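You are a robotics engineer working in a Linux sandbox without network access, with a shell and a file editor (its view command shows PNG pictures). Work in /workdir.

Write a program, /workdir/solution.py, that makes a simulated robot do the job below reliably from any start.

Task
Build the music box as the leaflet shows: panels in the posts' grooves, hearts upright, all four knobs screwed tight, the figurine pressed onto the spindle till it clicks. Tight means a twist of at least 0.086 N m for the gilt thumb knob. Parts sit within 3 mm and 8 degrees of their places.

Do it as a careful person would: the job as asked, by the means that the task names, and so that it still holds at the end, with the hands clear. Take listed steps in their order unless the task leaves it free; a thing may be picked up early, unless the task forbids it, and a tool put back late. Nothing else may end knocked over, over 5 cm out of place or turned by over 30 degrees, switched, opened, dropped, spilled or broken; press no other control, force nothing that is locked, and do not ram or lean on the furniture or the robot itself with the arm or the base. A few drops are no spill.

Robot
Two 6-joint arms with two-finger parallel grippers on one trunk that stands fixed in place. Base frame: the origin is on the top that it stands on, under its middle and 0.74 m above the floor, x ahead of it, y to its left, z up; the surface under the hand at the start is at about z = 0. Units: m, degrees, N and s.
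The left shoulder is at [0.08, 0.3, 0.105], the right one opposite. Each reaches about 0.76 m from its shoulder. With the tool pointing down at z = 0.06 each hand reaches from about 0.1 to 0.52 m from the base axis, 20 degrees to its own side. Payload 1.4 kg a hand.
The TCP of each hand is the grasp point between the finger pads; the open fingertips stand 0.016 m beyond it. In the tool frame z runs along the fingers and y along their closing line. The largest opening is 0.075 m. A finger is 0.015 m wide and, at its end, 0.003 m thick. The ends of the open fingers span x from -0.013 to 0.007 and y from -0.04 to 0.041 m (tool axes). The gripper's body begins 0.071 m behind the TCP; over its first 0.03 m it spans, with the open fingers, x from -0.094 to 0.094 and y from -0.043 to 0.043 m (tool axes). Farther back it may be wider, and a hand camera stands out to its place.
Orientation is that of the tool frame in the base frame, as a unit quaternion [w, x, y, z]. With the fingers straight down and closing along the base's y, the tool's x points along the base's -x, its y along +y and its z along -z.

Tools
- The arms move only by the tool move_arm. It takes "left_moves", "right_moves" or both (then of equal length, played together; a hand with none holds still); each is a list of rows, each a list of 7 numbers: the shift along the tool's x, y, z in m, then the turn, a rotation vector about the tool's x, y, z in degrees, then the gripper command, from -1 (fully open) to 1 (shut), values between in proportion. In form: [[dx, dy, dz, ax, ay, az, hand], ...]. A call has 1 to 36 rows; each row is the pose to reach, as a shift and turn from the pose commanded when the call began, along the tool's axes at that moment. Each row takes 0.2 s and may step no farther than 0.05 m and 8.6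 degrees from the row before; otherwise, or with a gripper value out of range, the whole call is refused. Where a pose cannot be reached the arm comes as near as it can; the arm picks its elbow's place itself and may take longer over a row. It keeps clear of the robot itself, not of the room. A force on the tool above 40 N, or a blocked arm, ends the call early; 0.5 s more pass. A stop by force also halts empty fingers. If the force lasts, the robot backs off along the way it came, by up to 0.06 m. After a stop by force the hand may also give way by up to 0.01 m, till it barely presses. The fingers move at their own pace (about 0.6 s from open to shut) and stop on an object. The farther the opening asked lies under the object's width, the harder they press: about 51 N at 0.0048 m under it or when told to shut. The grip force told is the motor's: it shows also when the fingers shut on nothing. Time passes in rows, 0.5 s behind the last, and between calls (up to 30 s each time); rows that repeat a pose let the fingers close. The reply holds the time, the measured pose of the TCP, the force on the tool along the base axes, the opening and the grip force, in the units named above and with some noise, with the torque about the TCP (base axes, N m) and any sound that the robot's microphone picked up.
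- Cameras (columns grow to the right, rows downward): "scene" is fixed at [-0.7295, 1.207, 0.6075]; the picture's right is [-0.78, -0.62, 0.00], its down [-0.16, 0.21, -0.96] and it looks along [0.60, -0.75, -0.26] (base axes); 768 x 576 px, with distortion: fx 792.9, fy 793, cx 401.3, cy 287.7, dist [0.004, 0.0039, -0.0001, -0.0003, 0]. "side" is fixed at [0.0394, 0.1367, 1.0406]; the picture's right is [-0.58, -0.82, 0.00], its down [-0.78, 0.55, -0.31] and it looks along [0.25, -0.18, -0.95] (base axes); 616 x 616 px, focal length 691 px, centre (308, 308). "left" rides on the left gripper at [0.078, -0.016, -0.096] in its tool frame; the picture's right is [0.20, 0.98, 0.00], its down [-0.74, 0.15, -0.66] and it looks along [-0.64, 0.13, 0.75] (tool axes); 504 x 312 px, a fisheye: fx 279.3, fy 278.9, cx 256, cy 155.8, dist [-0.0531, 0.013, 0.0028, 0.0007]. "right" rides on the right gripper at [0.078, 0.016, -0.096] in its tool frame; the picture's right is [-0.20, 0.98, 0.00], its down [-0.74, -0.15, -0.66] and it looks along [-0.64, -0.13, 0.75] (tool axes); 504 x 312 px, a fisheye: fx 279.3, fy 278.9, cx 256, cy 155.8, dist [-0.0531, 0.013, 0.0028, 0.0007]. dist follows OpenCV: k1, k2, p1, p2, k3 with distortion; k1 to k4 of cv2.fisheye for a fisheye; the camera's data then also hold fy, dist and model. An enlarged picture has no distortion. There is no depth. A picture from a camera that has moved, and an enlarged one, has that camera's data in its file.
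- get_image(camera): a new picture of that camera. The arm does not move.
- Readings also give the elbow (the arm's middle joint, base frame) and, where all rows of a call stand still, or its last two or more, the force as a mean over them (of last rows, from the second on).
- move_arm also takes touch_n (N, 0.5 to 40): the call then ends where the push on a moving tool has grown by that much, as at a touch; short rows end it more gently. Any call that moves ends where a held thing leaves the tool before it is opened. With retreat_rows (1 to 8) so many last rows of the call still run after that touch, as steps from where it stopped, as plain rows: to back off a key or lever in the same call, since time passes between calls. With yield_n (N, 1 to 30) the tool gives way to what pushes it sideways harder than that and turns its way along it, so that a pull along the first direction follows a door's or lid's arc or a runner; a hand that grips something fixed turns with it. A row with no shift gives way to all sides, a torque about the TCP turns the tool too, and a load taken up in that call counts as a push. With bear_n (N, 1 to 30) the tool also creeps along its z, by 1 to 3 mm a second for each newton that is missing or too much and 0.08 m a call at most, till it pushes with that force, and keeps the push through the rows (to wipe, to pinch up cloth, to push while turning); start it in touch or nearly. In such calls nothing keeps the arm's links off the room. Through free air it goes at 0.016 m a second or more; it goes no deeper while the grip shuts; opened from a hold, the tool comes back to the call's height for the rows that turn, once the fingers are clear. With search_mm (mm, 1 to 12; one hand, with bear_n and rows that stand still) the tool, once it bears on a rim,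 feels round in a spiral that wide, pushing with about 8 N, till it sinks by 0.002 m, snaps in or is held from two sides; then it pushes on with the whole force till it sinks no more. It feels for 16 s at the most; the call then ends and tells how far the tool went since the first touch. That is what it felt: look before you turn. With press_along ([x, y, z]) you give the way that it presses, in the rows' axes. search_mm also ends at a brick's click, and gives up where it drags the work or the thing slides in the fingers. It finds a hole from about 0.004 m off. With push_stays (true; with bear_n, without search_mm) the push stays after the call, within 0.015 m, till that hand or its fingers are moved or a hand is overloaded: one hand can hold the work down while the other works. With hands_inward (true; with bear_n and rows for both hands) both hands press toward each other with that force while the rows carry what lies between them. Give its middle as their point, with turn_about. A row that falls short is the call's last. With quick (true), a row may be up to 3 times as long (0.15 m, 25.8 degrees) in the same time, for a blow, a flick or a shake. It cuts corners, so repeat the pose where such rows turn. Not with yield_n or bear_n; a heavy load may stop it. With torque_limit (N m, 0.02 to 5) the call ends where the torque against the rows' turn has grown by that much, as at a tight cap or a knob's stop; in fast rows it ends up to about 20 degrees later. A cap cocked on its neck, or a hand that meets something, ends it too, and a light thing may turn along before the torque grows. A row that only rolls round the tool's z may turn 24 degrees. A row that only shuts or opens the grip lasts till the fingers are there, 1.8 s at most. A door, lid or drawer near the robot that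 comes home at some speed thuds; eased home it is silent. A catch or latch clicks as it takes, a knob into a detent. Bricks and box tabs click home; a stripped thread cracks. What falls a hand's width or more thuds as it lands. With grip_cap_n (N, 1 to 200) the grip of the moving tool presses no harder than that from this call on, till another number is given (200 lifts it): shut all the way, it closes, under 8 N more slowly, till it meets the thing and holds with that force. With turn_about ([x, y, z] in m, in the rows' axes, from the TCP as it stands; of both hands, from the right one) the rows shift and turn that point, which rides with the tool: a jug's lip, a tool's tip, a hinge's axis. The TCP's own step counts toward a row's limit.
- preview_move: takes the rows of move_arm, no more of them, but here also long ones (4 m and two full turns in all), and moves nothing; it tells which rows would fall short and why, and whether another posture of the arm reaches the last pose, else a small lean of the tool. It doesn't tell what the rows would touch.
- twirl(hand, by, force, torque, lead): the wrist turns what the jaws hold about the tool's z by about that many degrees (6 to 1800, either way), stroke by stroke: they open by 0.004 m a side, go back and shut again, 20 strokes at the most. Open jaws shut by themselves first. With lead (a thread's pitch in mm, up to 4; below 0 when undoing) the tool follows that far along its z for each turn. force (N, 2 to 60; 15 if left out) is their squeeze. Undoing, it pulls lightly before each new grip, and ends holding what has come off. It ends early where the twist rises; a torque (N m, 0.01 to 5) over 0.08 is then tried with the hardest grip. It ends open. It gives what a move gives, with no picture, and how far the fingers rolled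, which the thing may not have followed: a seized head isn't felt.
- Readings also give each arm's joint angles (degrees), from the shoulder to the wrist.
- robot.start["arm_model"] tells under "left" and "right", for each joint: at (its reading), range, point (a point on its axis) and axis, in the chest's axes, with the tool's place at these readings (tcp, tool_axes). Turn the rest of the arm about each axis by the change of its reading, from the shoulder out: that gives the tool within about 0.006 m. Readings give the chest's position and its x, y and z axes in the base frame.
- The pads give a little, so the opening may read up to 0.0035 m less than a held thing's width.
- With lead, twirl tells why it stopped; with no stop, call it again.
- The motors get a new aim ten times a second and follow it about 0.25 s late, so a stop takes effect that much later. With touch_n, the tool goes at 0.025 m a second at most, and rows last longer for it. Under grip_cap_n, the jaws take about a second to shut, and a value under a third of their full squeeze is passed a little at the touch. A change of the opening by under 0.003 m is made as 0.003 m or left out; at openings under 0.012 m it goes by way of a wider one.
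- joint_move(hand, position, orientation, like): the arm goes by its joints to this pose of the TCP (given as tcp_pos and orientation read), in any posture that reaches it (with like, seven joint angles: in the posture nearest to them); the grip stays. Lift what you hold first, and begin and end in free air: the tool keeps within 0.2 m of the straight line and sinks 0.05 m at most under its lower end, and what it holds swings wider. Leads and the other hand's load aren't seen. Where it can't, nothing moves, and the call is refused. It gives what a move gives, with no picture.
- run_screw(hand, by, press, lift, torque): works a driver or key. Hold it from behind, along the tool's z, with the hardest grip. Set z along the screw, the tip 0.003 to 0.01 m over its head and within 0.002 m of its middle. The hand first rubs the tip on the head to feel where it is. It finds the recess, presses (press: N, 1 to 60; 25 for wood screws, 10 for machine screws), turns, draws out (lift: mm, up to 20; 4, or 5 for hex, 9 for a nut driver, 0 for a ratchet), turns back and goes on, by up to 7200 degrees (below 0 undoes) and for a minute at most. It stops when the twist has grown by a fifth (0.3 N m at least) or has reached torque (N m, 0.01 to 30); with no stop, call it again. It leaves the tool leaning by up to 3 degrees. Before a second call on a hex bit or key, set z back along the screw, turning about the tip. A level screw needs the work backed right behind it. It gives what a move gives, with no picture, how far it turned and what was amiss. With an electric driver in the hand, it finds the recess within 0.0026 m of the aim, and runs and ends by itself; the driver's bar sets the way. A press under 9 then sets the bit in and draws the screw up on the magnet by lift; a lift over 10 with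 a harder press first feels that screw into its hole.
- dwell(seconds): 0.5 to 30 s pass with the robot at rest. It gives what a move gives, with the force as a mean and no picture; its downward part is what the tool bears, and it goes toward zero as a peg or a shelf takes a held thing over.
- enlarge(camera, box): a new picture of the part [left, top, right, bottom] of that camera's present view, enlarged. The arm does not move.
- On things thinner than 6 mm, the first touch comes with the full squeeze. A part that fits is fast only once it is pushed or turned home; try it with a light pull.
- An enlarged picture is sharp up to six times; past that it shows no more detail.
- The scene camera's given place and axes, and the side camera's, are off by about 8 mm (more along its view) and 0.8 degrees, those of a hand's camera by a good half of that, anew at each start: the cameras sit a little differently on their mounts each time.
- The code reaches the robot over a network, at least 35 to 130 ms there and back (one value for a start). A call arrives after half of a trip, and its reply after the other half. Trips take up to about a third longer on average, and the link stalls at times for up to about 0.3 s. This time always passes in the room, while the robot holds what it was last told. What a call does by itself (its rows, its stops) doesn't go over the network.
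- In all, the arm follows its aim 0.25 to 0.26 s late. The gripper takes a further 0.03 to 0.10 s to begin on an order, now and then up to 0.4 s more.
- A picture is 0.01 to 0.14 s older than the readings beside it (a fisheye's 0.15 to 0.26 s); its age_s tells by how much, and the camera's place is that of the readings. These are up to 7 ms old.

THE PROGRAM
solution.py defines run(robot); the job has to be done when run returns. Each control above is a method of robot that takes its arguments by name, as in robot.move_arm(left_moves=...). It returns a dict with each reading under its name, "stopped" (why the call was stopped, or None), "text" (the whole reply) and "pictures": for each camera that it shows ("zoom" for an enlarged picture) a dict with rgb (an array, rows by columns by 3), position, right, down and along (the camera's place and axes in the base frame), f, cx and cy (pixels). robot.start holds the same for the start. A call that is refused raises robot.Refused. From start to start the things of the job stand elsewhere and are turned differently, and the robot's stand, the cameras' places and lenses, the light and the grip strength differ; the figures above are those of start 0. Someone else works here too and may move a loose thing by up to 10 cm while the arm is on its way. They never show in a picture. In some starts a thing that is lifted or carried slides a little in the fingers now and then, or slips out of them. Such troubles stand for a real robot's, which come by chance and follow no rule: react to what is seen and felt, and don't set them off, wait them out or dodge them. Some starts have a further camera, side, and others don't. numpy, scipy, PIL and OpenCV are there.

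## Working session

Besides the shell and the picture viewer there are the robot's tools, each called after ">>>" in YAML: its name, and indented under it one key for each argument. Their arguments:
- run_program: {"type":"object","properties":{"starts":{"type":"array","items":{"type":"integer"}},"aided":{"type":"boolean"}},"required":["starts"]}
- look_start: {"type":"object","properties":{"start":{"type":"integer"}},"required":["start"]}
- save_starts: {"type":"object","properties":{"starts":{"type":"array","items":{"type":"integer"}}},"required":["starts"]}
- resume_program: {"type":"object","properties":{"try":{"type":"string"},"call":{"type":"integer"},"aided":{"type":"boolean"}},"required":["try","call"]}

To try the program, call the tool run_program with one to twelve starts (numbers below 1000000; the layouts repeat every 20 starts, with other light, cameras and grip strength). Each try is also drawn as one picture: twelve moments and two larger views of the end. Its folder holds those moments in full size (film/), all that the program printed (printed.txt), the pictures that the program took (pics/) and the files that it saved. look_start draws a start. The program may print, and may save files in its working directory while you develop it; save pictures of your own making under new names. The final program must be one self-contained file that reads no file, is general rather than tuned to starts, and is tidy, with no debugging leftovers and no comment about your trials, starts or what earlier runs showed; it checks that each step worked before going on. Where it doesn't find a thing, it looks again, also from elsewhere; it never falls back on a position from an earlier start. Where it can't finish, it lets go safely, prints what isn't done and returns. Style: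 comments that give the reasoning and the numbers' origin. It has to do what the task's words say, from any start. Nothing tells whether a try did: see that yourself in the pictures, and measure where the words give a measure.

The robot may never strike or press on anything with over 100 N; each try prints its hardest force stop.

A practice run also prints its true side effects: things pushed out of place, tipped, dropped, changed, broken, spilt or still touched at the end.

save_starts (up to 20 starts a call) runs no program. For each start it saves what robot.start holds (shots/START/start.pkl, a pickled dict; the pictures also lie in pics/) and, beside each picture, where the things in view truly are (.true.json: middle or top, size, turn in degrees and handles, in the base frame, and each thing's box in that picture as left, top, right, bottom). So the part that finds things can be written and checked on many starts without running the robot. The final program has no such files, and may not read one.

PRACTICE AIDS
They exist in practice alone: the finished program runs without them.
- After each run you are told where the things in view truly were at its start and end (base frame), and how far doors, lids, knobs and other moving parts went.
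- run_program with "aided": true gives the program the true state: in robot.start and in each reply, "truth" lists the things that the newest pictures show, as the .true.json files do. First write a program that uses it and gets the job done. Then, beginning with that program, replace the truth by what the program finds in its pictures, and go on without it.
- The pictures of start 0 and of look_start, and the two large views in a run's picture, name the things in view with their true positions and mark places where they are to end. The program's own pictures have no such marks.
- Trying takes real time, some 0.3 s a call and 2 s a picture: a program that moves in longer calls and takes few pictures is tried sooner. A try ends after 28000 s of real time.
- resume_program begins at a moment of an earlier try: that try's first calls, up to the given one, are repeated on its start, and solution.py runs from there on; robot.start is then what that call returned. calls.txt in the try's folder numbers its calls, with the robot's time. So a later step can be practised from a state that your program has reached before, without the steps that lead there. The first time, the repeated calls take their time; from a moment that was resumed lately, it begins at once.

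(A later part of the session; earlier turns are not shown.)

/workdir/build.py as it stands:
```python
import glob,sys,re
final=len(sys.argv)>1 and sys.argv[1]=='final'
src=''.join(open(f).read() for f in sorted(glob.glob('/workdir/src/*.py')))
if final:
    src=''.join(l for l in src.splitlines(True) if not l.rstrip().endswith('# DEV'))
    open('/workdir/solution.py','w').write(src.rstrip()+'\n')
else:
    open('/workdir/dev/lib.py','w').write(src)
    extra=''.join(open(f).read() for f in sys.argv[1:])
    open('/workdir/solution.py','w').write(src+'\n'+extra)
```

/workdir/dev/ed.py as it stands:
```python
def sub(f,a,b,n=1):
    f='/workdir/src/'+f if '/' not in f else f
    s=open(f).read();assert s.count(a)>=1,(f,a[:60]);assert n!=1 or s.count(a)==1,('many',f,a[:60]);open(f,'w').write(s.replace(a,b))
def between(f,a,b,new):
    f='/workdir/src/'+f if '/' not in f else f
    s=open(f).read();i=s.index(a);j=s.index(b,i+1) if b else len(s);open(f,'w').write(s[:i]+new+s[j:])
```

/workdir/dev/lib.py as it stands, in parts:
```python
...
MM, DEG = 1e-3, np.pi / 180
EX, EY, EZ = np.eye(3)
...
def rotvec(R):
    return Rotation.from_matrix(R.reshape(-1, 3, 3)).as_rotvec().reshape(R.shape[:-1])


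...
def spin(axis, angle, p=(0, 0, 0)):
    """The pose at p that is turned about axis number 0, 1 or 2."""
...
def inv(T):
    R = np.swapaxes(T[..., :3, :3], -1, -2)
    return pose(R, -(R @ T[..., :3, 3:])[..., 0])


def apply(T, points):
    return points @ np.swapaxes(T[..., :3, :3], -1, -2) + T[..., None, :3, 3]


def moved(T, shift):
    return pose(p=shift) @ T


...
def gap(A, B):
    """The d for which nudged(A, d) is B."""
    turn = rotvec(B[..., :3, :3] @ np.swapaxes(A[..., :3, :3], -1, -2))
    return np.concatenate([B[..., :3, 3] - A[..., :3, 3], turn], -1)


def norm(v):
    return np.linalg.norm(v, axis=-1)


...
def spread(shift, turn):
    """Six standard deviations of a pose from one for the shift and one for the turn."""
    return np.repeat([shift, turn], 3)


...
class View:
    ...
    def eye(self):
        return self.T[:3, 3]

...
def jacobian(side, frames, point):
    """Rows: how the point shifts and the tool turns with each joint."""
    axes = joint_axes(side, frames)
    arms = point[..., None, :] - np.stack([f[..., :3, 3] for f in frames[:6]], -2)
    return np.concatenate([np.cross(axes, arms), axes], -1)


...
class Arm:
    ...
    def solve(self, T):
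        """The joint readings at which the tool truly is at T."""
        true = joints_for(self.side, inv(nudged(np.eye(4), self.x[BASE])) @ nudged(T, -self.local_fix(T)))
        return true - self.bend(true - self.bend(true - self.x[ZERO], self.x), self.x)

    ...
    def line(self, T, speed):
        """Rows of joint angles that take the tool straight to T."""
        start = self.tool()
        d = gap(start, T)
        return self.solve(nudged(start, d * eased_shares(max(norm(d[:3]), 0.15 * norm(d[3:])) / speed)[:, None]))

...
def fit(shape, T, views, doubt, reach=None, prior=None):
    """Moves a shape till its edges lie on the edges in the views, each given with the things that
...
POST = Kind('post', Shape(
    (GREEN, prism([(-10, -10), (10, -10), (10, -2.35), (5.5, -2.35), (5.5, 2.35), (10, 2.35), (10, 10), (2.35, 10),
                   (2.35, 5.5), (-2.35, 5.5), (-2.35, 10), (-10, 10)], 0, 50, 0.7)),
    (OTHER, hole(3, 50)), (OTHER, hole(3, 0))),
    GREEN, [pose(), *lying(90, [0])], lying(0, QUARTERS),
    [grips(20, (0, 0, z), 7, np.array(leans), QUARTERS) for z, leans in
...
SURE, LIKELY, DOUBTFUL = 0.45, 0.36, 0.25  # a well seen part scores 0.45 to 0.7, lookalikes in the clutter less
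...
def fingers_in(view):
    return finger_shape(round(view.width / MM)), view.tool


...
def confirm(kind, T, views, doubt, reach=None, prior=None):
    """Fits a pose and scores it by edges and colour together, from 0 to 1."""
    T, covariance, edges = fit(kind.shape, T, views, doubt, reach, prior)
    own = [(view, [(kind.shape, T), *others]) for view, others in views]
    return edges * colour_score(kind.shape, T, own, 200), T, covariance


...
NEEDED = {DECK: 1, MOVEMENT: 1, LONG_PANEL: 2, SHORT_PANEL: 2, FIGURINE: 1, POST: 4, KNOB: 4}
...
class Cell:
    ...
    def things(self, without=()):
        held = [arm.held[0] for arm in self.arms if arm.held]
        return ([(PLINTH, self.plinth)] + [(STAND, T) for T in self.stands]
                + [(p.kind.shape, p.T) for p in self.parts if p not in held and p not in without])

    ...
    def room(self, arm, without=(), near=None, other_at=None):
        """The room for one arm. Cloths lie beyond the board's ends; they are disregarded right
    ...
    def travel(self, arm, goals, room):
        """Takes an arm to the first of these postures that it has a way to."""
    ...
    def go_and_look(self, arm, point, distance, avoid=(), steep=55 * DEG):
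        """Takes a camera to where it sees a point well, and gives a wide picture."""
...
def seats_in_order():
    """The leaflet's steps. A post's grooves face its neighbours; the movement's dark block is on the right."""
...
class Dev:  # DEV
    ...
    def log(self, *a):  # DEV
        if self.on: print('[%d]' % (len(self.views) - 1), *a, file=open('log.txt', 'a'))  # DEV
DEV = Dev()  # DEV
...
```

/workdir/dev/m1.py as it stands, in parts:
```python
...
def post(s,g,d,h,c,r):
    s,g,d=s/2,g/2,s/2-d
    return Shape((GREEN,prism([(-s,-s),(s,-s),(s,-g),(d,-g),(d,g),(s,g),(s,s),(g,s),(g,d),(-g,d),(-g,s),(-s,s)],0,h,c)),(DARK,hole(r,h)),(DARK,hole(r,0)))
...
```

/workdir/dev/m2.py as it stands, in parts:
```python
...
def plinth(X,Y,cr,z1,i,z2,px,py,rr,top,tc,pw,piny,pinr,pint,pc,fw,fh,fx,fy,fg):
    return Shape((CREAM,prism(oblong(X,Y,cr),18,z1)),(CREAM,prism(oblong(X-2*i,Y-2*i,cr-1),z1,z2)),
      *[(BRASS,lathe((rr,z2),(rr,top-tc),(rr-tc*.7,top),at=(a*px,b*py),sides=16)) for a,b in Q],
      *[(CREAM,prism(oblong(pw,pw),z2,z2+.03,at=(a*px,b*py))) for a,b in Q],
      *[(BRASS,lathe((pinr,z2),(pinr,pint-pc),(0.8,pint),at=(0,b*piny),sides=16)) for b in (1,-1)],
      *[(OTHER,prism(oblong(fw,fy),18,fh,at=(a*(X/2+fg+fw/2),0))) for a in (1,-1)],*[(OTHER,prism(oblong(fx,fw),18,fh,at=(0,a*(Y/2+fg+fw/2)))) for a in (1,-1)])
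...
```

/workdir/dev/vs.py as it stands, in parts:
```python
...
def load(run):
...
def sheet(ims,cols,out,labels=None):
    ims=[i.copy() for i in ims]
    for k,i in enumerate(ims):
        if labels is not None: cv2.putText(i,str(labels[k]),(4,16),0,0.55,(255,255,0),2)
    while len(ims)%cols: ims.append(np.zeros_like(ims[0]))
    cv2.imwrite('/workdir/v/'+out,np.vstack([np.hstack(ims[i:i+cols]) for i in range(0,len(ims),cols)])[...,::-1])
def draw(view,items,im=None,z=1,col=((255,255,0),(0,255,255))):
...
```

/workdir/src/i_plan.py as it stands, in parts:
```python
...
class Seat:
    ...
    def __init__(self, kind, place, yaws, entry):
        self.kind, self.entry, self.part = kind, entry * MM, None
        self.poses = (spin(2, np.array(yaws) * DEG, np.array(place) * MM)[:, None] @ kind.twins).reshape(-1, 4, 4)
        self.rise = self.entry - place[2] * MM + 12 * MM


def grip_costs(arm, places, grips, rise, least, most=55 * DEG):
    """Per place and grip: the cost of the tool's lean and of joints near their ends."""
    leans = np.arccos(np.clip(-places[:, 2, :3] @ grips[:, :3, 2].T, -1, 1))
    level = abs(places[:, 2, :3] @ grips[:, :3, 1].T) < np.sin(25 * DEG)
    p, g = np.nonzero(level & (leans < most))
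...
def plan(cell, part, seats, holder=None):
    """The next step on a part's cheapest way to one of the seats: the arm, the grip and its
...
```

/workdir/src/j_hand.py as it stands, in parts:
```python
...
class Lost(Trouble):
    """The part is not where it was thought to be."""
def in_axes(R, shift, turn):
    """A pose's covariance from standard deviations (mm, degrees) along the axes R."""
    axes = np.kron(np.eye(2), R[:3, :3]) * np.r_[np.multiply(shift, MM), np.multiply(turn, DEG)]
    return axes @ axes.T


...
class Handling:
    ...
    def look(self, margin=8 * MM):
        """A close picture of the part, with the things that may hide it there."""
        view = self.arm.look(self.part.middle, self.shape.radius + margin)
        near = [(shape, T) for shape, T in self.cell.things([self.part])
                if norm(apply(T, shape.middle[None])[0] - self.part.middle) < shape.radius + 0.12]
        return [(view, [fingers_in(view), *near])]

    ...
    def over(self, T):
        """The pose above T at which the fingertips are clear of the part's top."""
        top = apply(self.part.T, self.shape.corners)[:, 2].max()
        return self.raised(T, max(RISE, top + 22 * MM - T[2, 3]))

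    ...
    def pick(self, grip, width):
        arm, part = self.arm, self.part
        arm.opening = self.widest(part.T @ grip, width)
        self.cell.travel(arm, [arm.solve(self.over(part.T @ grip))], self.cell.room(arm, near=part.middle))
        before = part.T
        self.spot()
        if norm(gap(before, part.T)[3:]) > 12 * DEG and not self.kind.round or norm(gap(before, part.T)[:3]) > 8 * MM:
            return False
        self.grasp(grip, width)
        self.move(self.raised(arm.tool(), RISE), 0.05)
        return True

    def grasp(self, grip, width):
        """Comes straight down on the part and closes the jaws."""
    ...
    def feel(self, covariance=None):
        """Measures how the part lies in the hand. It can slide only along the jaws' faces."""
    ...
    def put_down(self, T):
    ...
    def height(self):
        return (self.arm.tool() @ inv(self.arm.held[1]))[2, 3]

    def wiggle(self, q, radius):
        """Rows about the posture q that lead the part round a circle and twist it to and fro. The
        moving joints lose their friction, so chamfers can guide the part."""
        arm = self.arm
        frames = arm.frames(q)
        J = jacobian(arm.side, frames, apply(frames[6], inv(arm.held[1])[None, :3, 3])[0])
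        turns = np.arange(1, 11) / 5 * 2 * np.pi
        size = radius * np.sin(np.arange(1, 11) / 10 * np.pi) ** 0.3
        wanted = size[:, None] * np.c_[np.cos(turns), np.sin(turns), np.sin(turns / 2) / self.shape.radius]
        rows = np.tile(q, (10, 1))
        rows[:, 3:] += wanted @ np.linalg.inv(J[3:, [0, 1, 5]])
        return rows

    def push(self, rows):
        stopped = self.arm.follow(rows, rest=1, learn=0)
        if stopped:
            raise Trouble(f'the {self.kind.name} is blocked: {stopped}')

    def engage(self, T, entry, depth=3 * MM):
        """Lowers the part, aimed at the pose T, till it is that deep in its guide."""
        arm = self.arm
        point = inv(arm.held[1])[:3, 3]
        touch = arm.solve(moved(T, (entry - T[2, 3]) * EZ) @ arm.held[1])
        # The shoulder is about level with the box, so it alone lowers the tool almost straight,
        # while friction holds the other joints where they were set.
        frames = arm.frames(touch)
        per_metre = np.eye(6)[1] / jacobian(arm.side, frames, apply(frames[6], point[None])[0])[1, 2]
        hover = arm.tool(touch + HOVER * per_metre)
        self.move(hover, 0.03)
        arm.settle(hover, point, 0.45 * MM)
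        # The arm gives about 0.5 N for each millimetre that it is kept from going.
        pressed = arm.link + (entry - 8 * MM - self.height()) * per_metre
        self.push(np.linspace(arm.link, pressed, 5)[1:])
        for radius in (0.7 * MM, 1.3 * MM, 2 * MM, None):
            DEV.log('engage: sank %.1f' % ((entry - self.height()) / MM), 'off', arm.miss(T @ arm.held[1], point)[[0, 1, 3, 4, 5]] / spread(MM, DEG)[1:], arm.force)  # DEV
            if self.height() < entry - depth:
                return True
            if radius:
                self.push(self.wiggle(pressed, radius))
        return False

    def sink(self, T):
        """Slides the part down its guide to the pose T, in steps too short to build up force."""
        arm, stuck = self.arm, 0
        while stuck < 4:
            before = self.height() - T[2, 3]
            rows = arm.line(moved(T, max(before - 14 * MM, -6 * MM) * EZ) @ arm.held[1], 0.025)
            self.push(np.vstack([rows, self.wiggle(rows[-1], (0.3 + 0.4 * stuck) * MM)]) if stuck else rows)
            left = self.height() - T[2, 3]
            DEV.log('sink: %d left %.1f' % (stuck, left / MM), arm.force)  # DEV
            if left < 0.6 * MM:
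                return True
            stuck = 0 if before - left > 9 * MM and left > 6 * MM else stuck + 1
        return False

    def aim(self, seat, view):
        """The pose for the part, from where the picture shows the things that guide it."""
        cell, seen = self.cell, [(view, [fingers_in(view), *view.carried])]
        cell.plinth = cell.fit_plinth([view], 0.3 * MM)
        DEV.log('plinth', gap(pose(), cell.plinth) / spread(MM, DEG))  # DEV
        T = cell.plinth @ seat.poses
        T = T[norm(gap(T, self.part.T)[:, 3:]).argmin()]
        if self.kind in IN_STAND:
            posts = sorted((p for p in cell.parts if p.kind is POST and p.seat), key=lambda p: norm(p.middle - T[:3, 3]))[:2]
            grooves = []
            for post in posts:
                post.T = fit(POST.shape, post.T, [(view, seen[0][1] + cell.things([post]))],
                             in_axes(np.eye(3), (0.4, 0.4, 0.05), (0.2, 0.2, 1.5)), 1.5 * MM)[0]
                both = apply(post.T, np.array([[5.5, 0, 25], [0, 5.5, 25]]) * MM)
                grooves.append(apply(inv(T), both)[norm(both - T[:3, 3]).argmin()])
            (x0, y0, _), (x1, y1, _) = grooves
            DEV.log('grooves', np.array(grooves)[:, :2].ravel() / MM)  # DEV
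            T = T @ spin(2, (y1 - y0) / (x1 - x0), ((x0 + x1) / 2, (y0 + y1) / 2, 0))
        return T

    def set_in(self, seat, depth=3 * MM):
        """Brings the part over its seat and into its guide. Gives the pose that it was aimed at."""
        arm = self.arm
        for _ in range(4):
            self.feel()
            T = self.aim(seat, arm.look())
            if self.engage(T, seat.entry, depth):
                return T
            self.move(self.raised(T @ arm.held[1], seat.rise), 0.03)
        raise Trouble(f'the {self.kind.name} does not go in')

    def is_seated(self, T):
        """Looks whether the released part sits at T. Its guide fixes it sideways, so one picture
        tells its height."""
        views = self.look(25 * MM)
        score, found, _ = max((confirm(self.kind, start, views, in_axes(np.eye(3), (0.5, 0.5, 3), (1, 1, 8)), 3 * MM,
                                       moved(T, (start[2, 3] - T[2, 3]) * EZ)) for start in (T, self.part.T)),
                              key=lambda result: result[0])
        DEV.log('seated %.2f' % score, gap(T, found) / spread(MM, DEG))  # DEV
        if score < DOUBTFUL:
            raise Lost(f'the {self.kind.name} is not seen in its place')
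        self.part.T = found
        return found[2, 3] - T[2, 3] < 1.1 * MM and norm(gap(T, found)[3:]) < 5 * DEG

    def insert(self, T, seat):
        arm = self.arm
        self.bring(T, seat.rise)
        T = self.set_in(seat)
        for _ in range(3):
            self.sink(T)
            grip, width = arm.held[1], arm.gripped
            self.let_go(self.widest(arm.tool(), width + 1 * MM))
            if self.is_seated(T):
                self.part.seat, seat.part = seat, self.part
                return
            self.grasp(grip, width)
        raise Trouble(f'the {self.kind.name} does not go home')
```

```bash
cd /workdir && cat src/h_cell.py; sed -i 's/CALL/255/' dev/x7.py && python3 build.py dev/x7.py
```

```text
# ---------------------------------------------------------------------------------------------
# The work cell: both arms, what is known to stand where, and moves that keep clear of it.

PARKED = np.array([-30, -15, 90, 75, 90, 0]) * DEG  # drawn in and turned to its own side
JOINT_SPEED = np.array([30, 25, 30, 40, 40, 60]) * DEG
NEEDED = {DECK: 1, MOVEMENT: 1, LONG_PANEL: 2, SHORT_PANEL: 2, FIGURINE: 1, POST: 4, KNOB: 4}


class Part:
    def __init__(self, kind, T):
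        self.kind, self.T, self.seat = kind, T, None

    @property
    def middle(self):
        return apply(self.T, self.kind.shape.middle[None])[0]


class Cell:
    def __init__(self, robot):
        self.robot = robot
        self.rng = np.random.default_rng(0)
        self.arms = [Arm(robot, name) for name in ('right', 'left')]
        self.parts, self.stands = [], []
        self.plinth = pose()
        self.surveyed = False

    def things(self, without=()):
        held = [arm.held[0] for arm in self.arms if arm.held]
        return ([(PLINTH, self.plinth)] + [(STAND, T) for T in self.stands]
                + [(p.kind.shape, p.T) for p in self.parts if p not in held and p not in without])

    def floor(self):
        """What a part may lie on."""
        heights = ground(np.stack(np.meshgrid(MAP_X, MAP_Y, indexing='ij'), -1))
        return Room(heights.astype(np.float32), self.things(without=self.parts))

    def room(self, arm, without=(), near=None, other_at=None):
        """The room for one arm. Cloths lie beyond the board's ends; they are disregarded right
        round a part that has to be fetched from there."""
        x, y = MAP_X[:, None], MAP_Y[None]
        heights = np.where((abs(x) < MAT_HALF[0]) & (abs(y) < MAT_HALF[1]), MAT_Z, 0)
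        if not self.surveyed:
            heights = np.maximum(heights, 0.095)  # no part is taller
        cloth = 0.115 * (abs(y) > MAT_HALF[1] + 0.03) * (x < 1)
        if near is not None:
            cloth = cloth * (np.hypot(x - near[0], y - near[1]) > 0.2)
        leaflet = np.clip((x - LEAFLET_FOOT + 0.006) * np.tan(60 * DEG), 0, 0.28) * (abs(y) < LEAFLET_HALF + 0.005)
        heights = np.maximum(np.maximum(heights, cloth), leaflet)
        other = self.arms[arm is self.arms[0]]
        trunk = arm.x[:3] - arm.foot[:3, 3]
        joints = np.array([f[:3, 3] for f in other.frames(other.link if other_at is None else other_at)])
        for (cx, cy, _), radius in [(trunk, 0.065), (arm.x[:3], 0.055), *[(p, 0.06) for p in joints], (joints[6], 0.11)]:
            heights = np.where(np.hypot(x - cx, y - cy) < radius, 1, heights)
        return Room(heights.astype(np.float32), self.things(without))

    def outline(self, arm):
        """Points on the hand and on what it holds, in the tool's frame."""
        points = hand_points(round(max(arm.width, arm.opening) / MM))
        if arm.held:
            part, grip = arm.held
            shape = part.kind.shape
            points = np.vstack([points, apply(inv(grip), np.vstack([shape.corners[::3], shape.skin[:150]]))])
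        return points

    def travel(self, arm, goals, room):
        """Takes an arm to the first of these postures that it has a way to."""
        arm.regain_aim()
        for goal in goals:
            way = route(arm, goal, room, self.outline(arm), self.rng)
            if way:
                way = np.array([arm.link, *way])
                times = np.r_[0, np.cumsum((abs(np.diff(way, axis=0)) / JOINT_SPEED).max(1) + 1e-6)]
                rows = np.transpose([np.interp(eased_shares(times[-1]) * times[-1], times, q) for q in way.T])
                arm.bias /= 2
                stopped = arm.follow(rows, learn=0)
                if stopped:
                    raise Trouble(f'the {arm.name} arm stopped on its way: {stopped}')
                return
        raise Trouble(f'the {arm.name} arm finds no way')

    def use(self, arm):
        """Makes way for one arm by parking the other."""
        other = self.arms[arm is self.arms[0]]
        if abs(other.link - PARKED).max() > 8 * DEG:
            self.travel(other, [PARKED], self.room(other, near=other.tool()[:3, 3]))
        return arm

    def nearer_arm(self, point):
        return min(self.arms, key=lambda arm: norm(point[:2] - arm.x[:2]))

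    def go_and_look(self, arm, point, distance, avoid=(), steep=55 * DEG):
        """Takes a camera to where it sees a point well, and gives a wide picture."""
        self.use(arm)
        room = self.room(arm)
        for factor in (1, 1.2, 1.4):
            sights = viewpoints(arm, point, factor * distance, room, self.outline(arm), self.rng, avoid, steep)
            if sights:
                break
        self.travel(arm, sights, self.room(arm, near=arm.tool()[:3, 3]))
        return arm.look()

    # ----- finding

    def survey(self, avoid=()):
        """Wide pictures of the board and the table round it. They also calibrate the arms."""
        views = []
        for arm in self.arms:
            for x, y in ((0, 0.3), (0.08, 0.42), (-0.1, 0.4), (-0.12, 0.2), (0.08, 0.22), (-0.17, 0.04), (0.05, 0.06)):
                point = np.array([x, -arm.side * y, MAT_Z])
                with contextlib.suppress(Trouble):
                    views.append(self.go_and_look(arm, point, 0.25, [v.eye for v in [*views, *avoid]], 62 * DEG))
        return views

    def inspect(self, point, radius, sides=2):
        """Close pictures of a place, from different sides."""
        arm, views = self.nearer_arm(point), []
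        for _ in range(sides):
            self.go_and_look(arm, point, 0.17, [view.eye for view in views])
            views.append(arm.look(point, radius))
        return views

    def take_in(self, kind, views, around=(0, 0), radius=1.0):
        """Adds the missing parts of a kind that the views show. A faint one is looked at closely."""
        count = NEEDED[kind] - sum(part.kind is kind for part in self.parts)
        if not count:
            return
        for score, T in search(kind, count, views, self.things(), self.floor(), self.rng, around, radius):
            middle = apply(T, kind.shape.middle[None])[0]
            DEV.log('found', kind.name, '%.2f' % score, middle / MM)  # DEV
            if score < SURE:
                close = self.inspect(middle, 2 * kind.shape.radius + 0.02)
                score, T = max(search(kind, 1, close, self.things(), self.floor(), self.rng, middle, 0.04)
                               or [(0, None)])
                DEV.log('  closely %.2f' % score)  # DEV
            if score > LIKELY:
                self.parts.append(Part(kind, T))

    def take_in_panels(self, views):
        """The panels in their stands. A long and a short one differ only at the ends."""
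        count = sum(NEEDED[kind] for kind in IN_STAND) - sum(part.kind in IN_STAND for part in self.parts)
        doubt = np.diag(spread(1.5 * MM, 4 * DEG) ** 2)
        for _, T in search(IN_STAND[SHORT_PANEL], count, views, self.things(), self.floor(), self.rng) if count else ():
            seen = showing(views, apply(T, SHORT_PANEL.shape.middle[None])[0], self.things())
            fits = {kind: confirm(IN_STAND[kind], T, seen, doubt) for kind in IN_STAND}
            # A short panel's colours fit on a long one too, but then pink shows beside it.
            kind = max(fits, key=lambda k: fits[k][0] * (1 - spill(k.shape, fits[k][1], seen, PINK)))
            DEV.log('found', kind.name, ['%.2f %.2f' % (fits[k][0], spill(k.shape, fits[k][1], seen, PINK)) for k in fits], T[:3, 3] / MM)  # DEV
            if fits[kind][0] > LIKELY and sum(part.kind is kind for part in self.parts) < NEEDED[kind]:
                self.parts.append(Part(kind, fits[kind][1]))
                self.stands.append(fits[kind][1])

    def fit_plinth(self, views, doubt):
        things = self.things()[1:]
        seen = [(view, [fingers_in(view), *things, *view.carried]) for view in views]
        return fit(PLINTH, self.plinth, seen, np.diag((doubt * np.array([1, 1, 0.3, 2, 2, 8])) ** 2))[0]

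    def take_stock(self):
        views = []
        for arm in self.arms:
            arm.regain_aim()
            views.append(arm.look())
        for _ in range(2):
            views += self.survey(views)
            self.take_in_panels(views)
            for kind in NEEDED:
                self.take_in(kind, views)
            if len(self.parts) == sum(NEEDED.values()):
                break
        self.surveyed = True
        self.plinth = self.fit_plinth([view for view, _ in showing(views, FLOOR * MM * EZ, [], 6)], 1 * MM)
        DEV.log('plinth', gap(pose(), self.plinth) / spread(MM, DEG))  # DEV
```

>>> resume_program:
  try: "014_start2"
  call: 255

```text
start 2: the program ran to its end; ended at 1077 s after 312 calls; force stops 0; side effects: music panel is still touched; picture: runs/015_start2/film.png
truly, at the start (base frame, m): musical movement middle [0.368, 0.098, 0.054], turned -108.0 degrees; grooved corner post middle [0.268, 0.05, 0.043], turned 93.0 degrees; grooved corner post middle [0.392, -0.161, 0.043], turned -91.0 degrees; grooved corner post middle [0.143, -0.062, 0.043], turned -148.0 degrees; grooved corner post middle [0.152, 0.058, 0.043], turned -113.0 degrees; long striped panel middle [0.37, 0.24, 0.041], turned -90.0 degrees; long striped panel middle [0.31, 0.24, 0.041], turned -90.0 degrees; short striped panel middle [0.25, 0.24, 0.041], turned -90.0 degrees; short striped panel middle [0.19, 0.24, 0.041], turned -90.0 degrees; music box deck middle [0.335, -0.295, 0.027], turned -90.0 degrees; gilt thumb knob middle [0.22, -0.22, 0.028], turned -90.0 degrees; gilt thumb knob middle [0.22, -0.275, 0.028], turned -90.0 degrees; gilt thumb knob middle [0.22, -0.33, 0.028], turned -90.0 degrees; gilt thumb knob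 middle [0.22, -0.385, 0.028], turned -90.0 degrees; turntable figurine middle [0.285, -0.41, 0.034], turned -46.0 degrees; pink baby t-shirt middle [0.218, 0.476, 0.034], its own corners (two of the hem, then the upper outer ends) [[0.17, 0.437, 0.002], [0.201, 0.454, 0.002], [0.298, 0.425, 0.006], [0.181, 0.566, 0.001]], the middle of its top edge [0.298, 0.519, 0.008], 23% lying open
truly, at the end (base frame, m): musical movement middle [0.296, -0.071, 0.067], turned -90.0 degrees; grooved corner post middle [0.26, -0.118, 0.053], turned 0.0 degrees; grooved corner post middle [0.331, -0.023, 0.053], turned -180.0 degrees; grooved corner post middle [0.26, -0.023, 0.053], turned -89.0 degrees; grooved corner post middle [0.332, -0.119, 0.053], turned 90.0 degrees; long striped panel middle [0.261, -0.072, 0.113], turned -90.0 degrees; long striped panel middle [0.31, 0.24, 0.041], turned -90.0 degrees; short striped panel middle [0.25, 0.24, 0.041], turned -90.0 degrees; short striped panel middle [0.19, 0.24, 0.041], turned -90.0 degrees; music box deck middle [0.335, -0.295, 0.027], turned -90.0 degrees; gilt thumb knob middle [0.22, -0.22, 0.028], turned -90.0 degrees; gilt thumb knob middle [0.22, -0.275, 0.028], turned -90.0 degrees; gilt thumb knob middle [0.22, -0.33, 0.028], turned -90.0 degrees; gilt thumb knob middle [0.22, -0.385, 0.028], turned -90.0 degrees; turntable figurine middle [0.286, -0.41, 0.034], turned -46.0 degrees; music box plinth middle [0.296, -0.071, 0.055], turned -90.0 degrees
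```

```bash
cd /workdir && cat runs/015_start2/bench.txt; tail -n 12 runs/015_start2/log.txt; cat runs/015_start2/printed.txt | head
```

```text
A  7 s 5.2
B 13 s 0.2 2.0 99.0 7.4
C 29 s 2.2 45.8 None
D  6 s 3.9
A 24 s -0.9 -1.2 -1.0 -2.5
B 10 s 1.7 99.0 9.6
C 29 s 1.5 45.8 None
D 11 s 5.4
A  9 s 3.7
B 10 s 2.7 99.0 11.0
C 16 s -0.6 44.4 stopped in row 3 (left hand): it sank and bears again, or is
D 10 s 8.0
A 12 s -0.0 -0.3 6.9
B 10 s 1.3 99.0 11.1
C 32 s 2.4 45.9 None
D 10 s 0.3 6.2
A 11 s -0.1 2.6
B 12 s -0.1 0.9 99.0 8.2
C 31 s 1.0 45.1 None
D 27 s -1.3 -1.1 -1.2 -0.8 -0.3 -0.4
A 16 s -0.6 3.6
B 18 s -2.8 -3.2 -3.0 -3.0
C 30 s -0.3 1.1 None
D 13 s 4.9
A 11 s -0.9 4.6
B 18 s -2.9 -3.2 -2.9 -3.0
C 32 s 2.6 46.0 None
D 10 s 5.2
[52] feel 0.40 [ 0.2 -0.   0.   0.   0.2 -0. ]
[53] plinth [-0.3  0.6  0.5  0.1 -0.2 -0.1]
[53] grooves [-41.8   1.1  42.3   1. ]
[53] settled after 4 [-0.2 -0.1  0.6 -0.2 -0.  -0.1]
[54] feel 0.38 [-0.2  0.   0.1 -0.1 -0.1  0.1]
[55] plinth [-0.4  0.6  0.5  0.1 -0.2 -0.1]
[55] grooves [-41.7   1.3  42.4   1. ]
[55] settled after 6 [ 0.1 -0.3  0.2 -0.   0.3  0.7]
[56] feel 0.36 [-0.2 -0.  -0.   0.  -0.2 -0.1]
[57] plinth [-0.   0.6  0.6  0.1 -0.2 -0.1]
[57] grooves [-41.6   1.8  42.6   1.1]
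[57] settled after 4 [ 0.5 -0.1 -1.1  0.4 -0.1  0.3]
```

```bash
cd /workdir
cat > /tmp/e.py <<'E'
import sys;sys.path.insert(0,'/workdir/dev')
from ed import *
between('j_hand.py','    def wiggle(self','    def push(self','''    def wiggle(self, q, radius):
        """Rows about the posture q that lead the part's foot over a figure of loops and twist it
        to and fro. The moving joints lose their friction, so chamfers can guide the part."""
        arm = self.arm
        frames = arm.frames(q)
        J = jacobian(arm.side, frames, apply(frames[6], inv(arm.held[1])[None, :3, 3])[0])
        phases = np.arange(1, 17)[:, None] / 16 * 2 * np.pi * (2, 3, 1)
        wrist = np.sin(phases) * radius * (1, 1, 0.5 / self.shape.radius) @ np.linalg.inv(J[3:, [0, 1, 5]])
        rows = np.tile(q, (len(wrist), 1))
        rows[:, 3:] += wrist
        rows[:, 1] -= wrist @ J[3:, 2] / J[1, 2]  # the shoulder keeps the height
        return rows

''')
sub('j_hand.py','(entry - 8 * MM - self.height()) * per_metre','(entry - 6 * MM - self.height()) * per_metre')
sub('j_hand.py','for radius in (0.7 * MM, 1.3 * MM, 2 * MM, None):','for radius in (1.5 * MM, 2.5 * MM, 4 * MM, None):')
sub('j_hand.py','def engage(self, T, entry, depth=3 * MM):','def engage(self, T, entry, depth):')
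between('j_hand.py','    def sink(self','    def aim(self','''    def sink(self, T):
        """Slides the part down its guide to the pose T, in steps too short to build up force.
        Where it catches on a step, it is wiggled under a light push."""
        arm, stuck = self.arm, 0
        while stuck < 5:
            before = self.height() - T[2, 3]
            step = min(6 * MM if stuck else 14 * MM, before + 4 * MM)
            rows = arm.line(moved(T, (before - step) * EZ) @ arm.held[1], 0.025)
            self.push(np.vstack([rows, self.wiggle(rows[-1], (0.3 + 1.2 * stuck) * MM)]) if stuck else rows)
            left = self.height() - T[2, 3]
            DEV.log('sink: %d left %.1f' % (stuck, left / MM), arm.force)  # DEV
            if left < 0.7 * MM:
                return True
            stuck = 0 if before - left > 0.5 * step + 0.5 * MM else stuck + 1
        return False

''')
sub('j_hand.py','''                post.T = fit(POST.shape, post.T, [(view, seen[0][1] + cell.things([post]))],
''','''                post.T = fit(POST.shape, post.seat.nearest(cell.plinth, post.T), [(view, hiding + cell.things([post]))],
''')
sub('j_hand.py','cell, seen = self.cell, [(view, [fingers_in(view), *view.carried])]','cell, hiding = self.cell, [fingers_in(view), *view.carried]')
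sub('j_hand.py','''        T = cell.plinth @ seat.poses
        T = T[norm(gap(T, self.part.T)[:, 3:]).argmin()]
''','''        T = seat.nearest(cell.plinth, self.part.T)
''')
sub('j_hand.py','def set_in(self, seat, depth=3 * MM):','def set_in(self, seat, depth=2.5 * MM):')
sub('j_hand.py','''        for _ in range(4):
            self.feel()''','''        for _ in range(6):
            self.feel()''')
sub('i_plan.py','''        self.rise = self.entry - place[2] * MM + 12 * MM
''','''        self.rise = self.entry - place[2] * MM + 12 * MM

    def nearest(self, plinth, T):
        """The right pose that is turned least from T."""
        poses = plinth @ self.poses
        return poses[norm(gap(poses, T)[:, 3:]).argmin()]
''')
between('j_hand.py','    def is_seated(self','    def insert(self','''    def is_seated(self, T):
        """Looks whether the released part sits at T: from where the hand is and, if that leaves a
        doubt, from another side too. Its guide fixes it sideways, so the pictures tell its height."""
        part, views = self.part, self.look(25 * MM)
        turns = spin(2, np.array([0, 15, -15, 30, -30, 45] if self.kind is POST else [0]) * DEG)
        starts = [moved(T, rise * EZ) @ turn for turn in turns for rise in (0, 3 * MM, part.T[2, 3] - T[2, 3])]
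        for again in (False, True):
            if again:
                self.cell.go_and_look(self.arm, part.middle, 0.17, [views[0][0].eye], 45 * DEG)
                views += self.look(25 * MM)
            fits = [confirm(self.kind, start, views, in_axes(np.eye(3), (0.5, 0.5, 2), (1, 1, 6)), 2.5 * MM)
                    for start in starts[:None if again else 3]]
            score, found, _ = max(fits, key=lambda result: result[0])
            DEV.log('seated %.2f' % score, gap(T, found) / spread(MM, DEG))  # DEV
            if score > DOUBTFUL and found[2, 3] - T[2, 3] < 1.2 * MM and norm(gap(T, found)[3:]) < 5 * DEG:
                part.T = found
                return True
        if score < DOUBTFUL:
            raise Lost(f'the {self.kind.name} is not seen in its place')
        part.T = found
        return False

''')
sub('j_hand.py','''                return
            self.grasp(grip, width)
''','''                return
            self.cell.travel(arm, [arm.solve(self.over(self.part.T @ grip))], self.cell.room(arm, near=self.part.middle))
            self.grasp(grip, width)
''')
E
python3 /tmp/e.py
cat > dev/x8.py <<'E'
def assemble(c,groups,which):
    for group in [groups[k] for k in which]:
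        for _ in range(12):
            seats=[s for s in group if not s.part]
            if not seats: break
            DEV.save(c,groups)
            parts=[p for p in c.parts if p.kind is seats[0].kind and not p.seat]
            part=parts[0]
            tot,arm,grip,width,T,seat=plan(c,part,seats)
            DEV.log('==',part.kind.name,arm.name,'%.1f'%tot,'seat' if seat else 'regrip','t=%d'%max(a.reply['t'] for a in c.arms))
            h=Handling(c,arm,part)
            try:
                if not h.pick(grip,width): continue
                tot,_,_,_,T,seat=plan(c,part,seats,arm)
                if seat: h.insert(T,seat)
                else: h.put_down(T)
            except Trouble as e:
                print(e);return
    DEV.save(c,groups)
def run(robot):
    DEV.on=True;groups=seats_in_order()
    if robot.start['t']>400:
        c=DEV.load(robot,groups,'014_start2',255);c.plinth[2,3]=0
        for p in c.parts:
            if p.seat: p.T[2,3]=p.seat.poses[0][2,3]
        assemble(c,groups,(2,3,4))
    else:
        c=DEV.load(robot,groups,'014_start9',66);c.plinth[2,3]=0
        assemble(c,groups,(1,))
E
python3 build.py dev/x8.py; grep -n "^ *255\b\|^255" runs/014_start2/calls.txt | head -2; grep -n "^ *66\b" runs/014_start9/calls.txt | head -2
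```

```text
255:255 515.3 s enlarge
66:66 132.1 s enlarge
```

>>> resume_program:
  try: "014_start2"
  call: 255

```text
start 2: the program ran to its end; ended at 559 s after 27 calls; force stops 0; side effects: none; picture: runs/016_start2/film.png
truly, at the start (base frame, m): musical movement middle [0.368, 0.098, 0.054], turned -108.0 degrees; grooved corner post middle [0.268, 0.05, 0.043], turned 93.0 degrees; grooved corner post middle [0.392, -0.161, 0.043], turned -91.0 degrees; grooved corner post middle [0.143, -0.062, 0.043], turned -148.0 degrees; grooved corner post middle [0.152, 0.058, 0.043], turned -113.0 degrees; long striped panel middle [0.37, 0.24, 0.041], turned -90.0 degrees; long striped panel middle [0.31, 0.24, 0.041], turned -90.0 degrees; short striped panel middle [0.25, 0.24, 0.041], turned -90.0 degrees; short striped panel middle [0.19, 0.24, 0.041], turned -90.0 degrees; music box deck middle [0.335, -0.295, 0.027], turned -90.0 degrees; gilt thumb knob middle [0.22, -0.22, 0.028], turned -90.0 degrees; gilt thumb knob middle [0.22, -0.275, 0.028], turned -90.0 degrees; gilt thumb knob middle [0.22, -0.33, 0.028], turned -90.0 degrees; gilt thumb knob middle [0.22, -0.385, 0.028], turned -90.0 degrees; turntable figurine middle [0.285, -0.41, 0.034], turned -46.0 degrees; pink baby t-shirt middle [0.218, 0.476, 0.034], its own corners (two of the hem, then the upper outer ends) [[0.17, 0.437, 0.002], [0.201, 0.454, 0.002], [0.298, 0.425, 0.006], [0.181, 0.566, 0.001]], the middle of its top edge [0.298, 0.519, 0.008], 23% lying open
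truly, at the end (base frame, m): musical movement middle [0.295, -0.07, 0.067], turned -90.0 degrees; grooved corner post middle [0.259, -0.118, 0.053], turned 0.0 degrees; grooved corner post middle [0.331, -0.022, 0.053], turned 180.0 degrees; grooved corner post middle [0.259, -0.021, 0.053], turned -89.0 degrees; grooved corner post middle [0.331, -0.118, 0.053], turned 90.0 degrees; long striped panel middle [0.259, -0.07, 0.054], turned -90.0 degrees; long striped panel middle [0.31, 0.24, 0.041], turned -90.0 degrees; short striped panel middle [0.25, 0.24, 0.041], turned -90.0 degrees; short striped panel middle [0.19, 0.24, 0.041], turned -90.0 degrees; music box deck middle [0.335, -0.295, 0.027], turned -90.0 degrees; gilt thumb knob middle [0.22, -0.22, 0.028], turned -90.0 degrees; gilt thumb knob middle [0.22, -0.275, 0.028], turned -90.0 degrees; gilt thumb knob middle [0.22, -0.33, 0.028], turned -90.0 degrees; gilt thumb knob middle [0.22, -0.385, 0.028], turned -90.0 degrees; turntable figurine middle [0.286, -0.41, 0.034], turned -46.0 degrees; pink baby t-shirt middle [0.218, 0.476, 0.034], its own corners (two of the hem, then the upper outer ends) [[0.17, 0.437, 0.002], [0.201, 0.454, 0.002], [0.298, 0.425, 0.006], [0.181, 0.566, 0.001]], the middle of its top edge [0.298, 0.519, 0.008], 23% lying open
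the long panel is not seen where it was
```

>>> resume_program:
  try: "014_start9"
  call: 66

```text
start 9: the program ran to its end; ended at 369 s after 128 calls; force stops 0; side effects: none; picture: runs/017_start9/film.png
truly, at the start (base frame, m): musical movement middle [0.399, 0.12, 0.054], turned -117.0 degrees; grooved corner post middle [0.297, 0.032, 0.043], turned 97.0 degrees; grooved corner post middle [0.409, -0.162, 0.043], turned 84.0 degrees; grooved corner post middle [0.167, -0.114, 0.025], turned -14.0 degrees; grooved corner post middle [0.145, 0.043, 0.025], turned -5.0 degrees; long striped panel middle [0.42, 0.24, 0.041], turned -90.0 degrees; long striped panel middle [0.36, 0.24, 0.041], turned -90.0 degrees; short striped panel middle [0.3, 0.24, 0.041], turned -90.0 degrees; short striped panel middle [0.24, 0.24, 0.041], turned -90.0 degrees; music box deck middle [0.427, -0.294, 0.027], turned 22.0 degrees; gilt thumb knob middle [0.27, -0.22, 0.028], turned -90.0 degrees; gilt thumb knob middle [0.27, -0.275, 0.028], turned -90.0 degrees; gilt thumb knob middle [0.27, -0.33, 0.028], turned -90.0 degrees; gilt thumb knob middle [0.27, -0.385, 0.028], turned -90.0 degrees; turntable figurine middle [0.299, -0.467, 0.034], turned 24.0 degrees; pink baby t-shirt middle [0.268, 0.476, 0.034], its own corners (two of the hem, then the upper outer ends) [[0.22, 0.437, 0.002], [0.251, 0.454, 0.002], [0.348, 0.425, 0.006], [0.231, 0.566, 0.001]], the middle of its top edge [0.348, 0.519, 0.008], 23% lying open
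truly, at the end (base frame, m): musical movement middle [0.345, -0.069, 0.067], turned -90.0 degrees; grooved corner post middle [0.309, -0.117, 0.053], turned 0.0 degrees; grooved corner post middle [0.381, -0.118, 0.053], turned 90.0 degrees; grooved corner post middle [0.308, -0.022, 0.053], turned -90.0 degrees; grooved corner post middle [0.381, -0.021, 0.053], turned -180.0 degrees; long striped panel middle [0.42, 0.24, 0.041], turned -90.0 degrees; long striped panel middle [0.36, 0.24, 0.041], turned -90.0 degrees; short striped panel middle [0.3, 0.24, 0.041], turned -90.0 degrees; short striped panel middle [0.24, 0.24, 0.041], turned -90.0 degrees; music box deck middle [0.427, -0.294, 0.027], turned 22.0 degrees; gilt thumb knob middle [0.27, -0.22, 0.028], turned -90.0 degrees; gilt thumb knob middle [0.27, -0.275, 0.028], turned -90.0 degrees; gilt thumb knob middle [0.27, -0.33, 0.028], turned -90.0 degrees; gilt thumb knob middle [0.27, -0.385, 0.028], turned -90.0 degrees; turntable figurine middle [0.299, -0.467, 0.034], turned 24.0 degrees; music box plinth middle [0.345, -0.069, 0.055], turned -90.0 degrees
```

```bash
cd /workdir; ls runs | tail -3; cut -c1-130 runs/016_start2/log.txt | grep -v "plinth\|settled"; echo; cut -c1-130 runs/017_start9/log.txt | grep -v "plinth\|settled\|feel\|closed\|spot"
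```

```text
015_start2
016_start2
017_start9
[-1] state 255
[-1] == long panel left 0.3 seat t=515
[0] spot long panel True ['0.45'] [-0.3  0.2  0.   0.1  0.4  0. ]
[0] closed 3.0 of 4.0 49.8
[1] feel 0.39 [ 0.5 -0.7 -0.1 -0.1 -0.1 -0.6]
[2] feel 0.41 [-0.6 -0.1 -0.3 -0.  -0.4  0.2]
[3] grooves [-42.5   0.5  42.4   0.4]
[3] engage: sank 6.1 off [ 0.2 -0.6 -0.7 -0.3 -0. ] [-1.9  2.9 -0.4]
[3] sink: 0 left 25.5 [ 2.7 -5.7  0.8]
[3] sink: 0 left 11.2 [ 1.8 -3.4  0.2]
[3] sink: 0 left 1.9 [ 3.5 -6.1  4.4]
[3] sink: 0 left 0.7 [ 1.6 -2.5  8.7]
[4] seated 0.48 [ 0.   0.4  1.6  0.8 -0.2  0.4]
[6] seated 0.52 [ 0.6 -0.2  0.4 -0.  -0.8  0.1]
[6] state 280
[6] == long panel left 0.9 seat t=554
[7] spot long panel True ['0.10'] [ 5.4 -1.8 -1.4  0.2 -9.1 -4.9]

[-1] state 66
[-1] == post right 0.2 seat t=132
[3] engage: sank 4.5 off [ 0.2  0.   0.4 -0.7  0.1] [-2.1 -0.7  0. ]
[3] sink: 0 left 44.2 [4.2 3.  2.4]
[3] sink: 0 left 31.1 [1.  0.8 2. ]
[3] sink: 0 left 18.5 [0.5 0.2 2.2]
[3] sink: 0 left 6.2 [-0.5 -0.4  1. ]
[3] sink: 0 left -0.6 [0.5 0.2 6. ]
[4] seated 0.52 [ 0.3 -0.2  0.3 -0.3 -0.  -0.8]
[4] state 91
[4] == post right 0.6 seat t=178
[8] engage: sank 3.7 off [-0.3  0.   0.1 -0.7 -0.4] [-1.4 -0.3  1.6]
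[8] sink: 0 left 53.9 [6.7 1.9 6.3]
[8] sink: 1 left 52.9 [-0.4 -0.8  5.3]
[8] sink: 2 left 53.0 [ 0.3 -0.4  7. ]
[8] sink: 3 left 53.1 [-0.5  0.2  6.6]
[8] sink: 4 left 53.2 [-1.2  0.3  4.6]
[9] seated 0.52 [ 0.5 -0.   3.7 -0.2 -0.4  5.4]
[11] seated 0.59 [ 0.6 -0.   3.1 -0.  -0.1  5.4]
[12] sink: 0 left 3.0 [1.1 0.6 9.6]
[12] sink: 1 left 0.3 [0.2 0.5 6.1]
[13] seated 0.52 [-0.1 -0.2  0.6 -0.2 -0.1  0.3]
[13] state 132
[13] == post right 0.6 seat t=249
[17] engage: sank 3.8 off [ 0.3  0.2  0.6 -0.4  0.3] [-1.4 -1.8 -0.2]
[17] sink: 0 left 54.3 [1.7 4.7 6. ]
[17] sink: 1 left 53.4 [-2.4 -1.5  3.2]
[17] sink: 2 left 50.0 [0.4 0.4 2.4]
[17] sink: 3 left 44.2 [0.8 0.2 2.4]
[17] sink: 0 left 30.5 [0.4 1.3 2.5]
[17] sink: 0 left 17.9 [-0.7  0.4  2.3]
[17] sink: 0 left 5.8 [-0.1  1.4  2.1]
[17] sink: 0 left -0.5 [-0.3  0.7  5.9]
[18] seated 0.50 [-0.1 -0.   0.1 -0.  -0.1 -0.1]
[18] state 157
[18] == post right 0.6 seat t=295
[22] engage: sank 0.5 off [-0.4 -0.1  0.3 -0.3 -1.1] [-1.2 -2.   0.9]
[22] engage: sank 1.1 off [-1.1 -0.7  0.3 -0.3 -1. ] [ 0.7  0.8 -1.4]
[22] engage: sank 3.1 off [ 0.   0.3  0.6 -0.7 -1. ] [3.5 3.1 2.1]
[22] sink: 0 left 55.3 [4.8 3.1 4.3]
[22] sink: 1 left 54.6 [-2.9 -2.7 -1.1]
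[22] sink: 2 left 50.4 [-2.3 -1.   0.4]
[22] sink: 0 left 38.4 [1.1 1.1 3.2]
[22] sink: 0 left 26.5 [-1.8 -0.9  1.1]
[22] sink: 0 left 16.7 [-1.5 -0.4  1.8]
[22] sink: 0 left 7.3 [-0.2 -0.2  1.8]
[22] sink: 0 left 0.6 [ 0.1 -0.6  1.7]
[23] seated 0.53 [ 0.1  0.5  0.3  0.  -0.1  0.2]
[23] state 194
```

```bash
cd /workdir && cat > /tmp/a.py <<'E'
import sys;sys.path.insert(0,'/workdir/dev')
from vs import *
np.set_printoptions(precision=3,suppress=True)
d=pickle.load(open('runs/016_start2/state280.pkl','rb'))
for n,T,s in d['parts']:
    if 'panel' in n: print(n,T[:3,3]/MM,rotvec(T[:3,:3])/DEG,s)
print([T[:3,3]/MM for T in d['stands']])
L=load('016_start2');K={k.name:k for k in NEEDED}
items=[(K[n].shape,T) for n,T,s in d['parts']]
sheet([draw(L[k],items) for k in (0,6,7)],3,'a.png')
E
python3 /tmp/a.py; grep -n "found\|closely" runs/014_start2/log.txt | head -30
```

```text
short panel [-104.616  310.314   18.521] [-0.294 -0.098 89.971] None
long panel [-35.235   0.555  31.581] [  0.538  -0.545 -90.008] 6
long panel [ 14.081 310.239  19.04 ] [ -5.982   6.108 -89.9  ] None
[array([-104.616,  310.314,   18.521]), array([ 75.429, 310.238,  18.526]), array([ 14.081, 310.239,  19.04 ])]
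1:[15] found short panel ['0.46 0.34', '0.60 0.38'] [-104.6  310.3   18.5]
2:[15] found long panel ['0.56 0.39', '0.51 0.54'] [ 75.4 310.2  18.6]
3:[15] found long panel ['0.41 0.35', '0.42 0.50'] [ 14.1 310.2  19. ]
4:[15] found deck 0.69 [  40.2 -224.7   26.1]
5:[15] found movement 0.43 [ 73.1 168.3  53. ]
6:[19]   closely 0.51
7:[19] found figurine 0.55 [  -9.1 -340.    34.1]
8:[19] found post 0.58 [-151.7    7.9   42.5]
9:[19] found post 0.54 [-26.8 120.2  42.7]
10:[19] found post 0.56 [ 97.2 -90.8  42.7]
11:[19] found post 0.57 [-142.8  128.1   42.8]
12:[19] found knob 0.64 [ -74.7 -259.6   27.6]
13:[19] found knob 0.57 [ -74.2 -314.    27.7]
14:[19] found knob 0.59 [ -74.6 -204.4   27.8]
15:[19] found knob 0.56 [ -74.7 -149.7   27.7]
16:[33] found short panel 0.26 [  8.9 284.3  51.6]
17:[37]   closely 0.00
```

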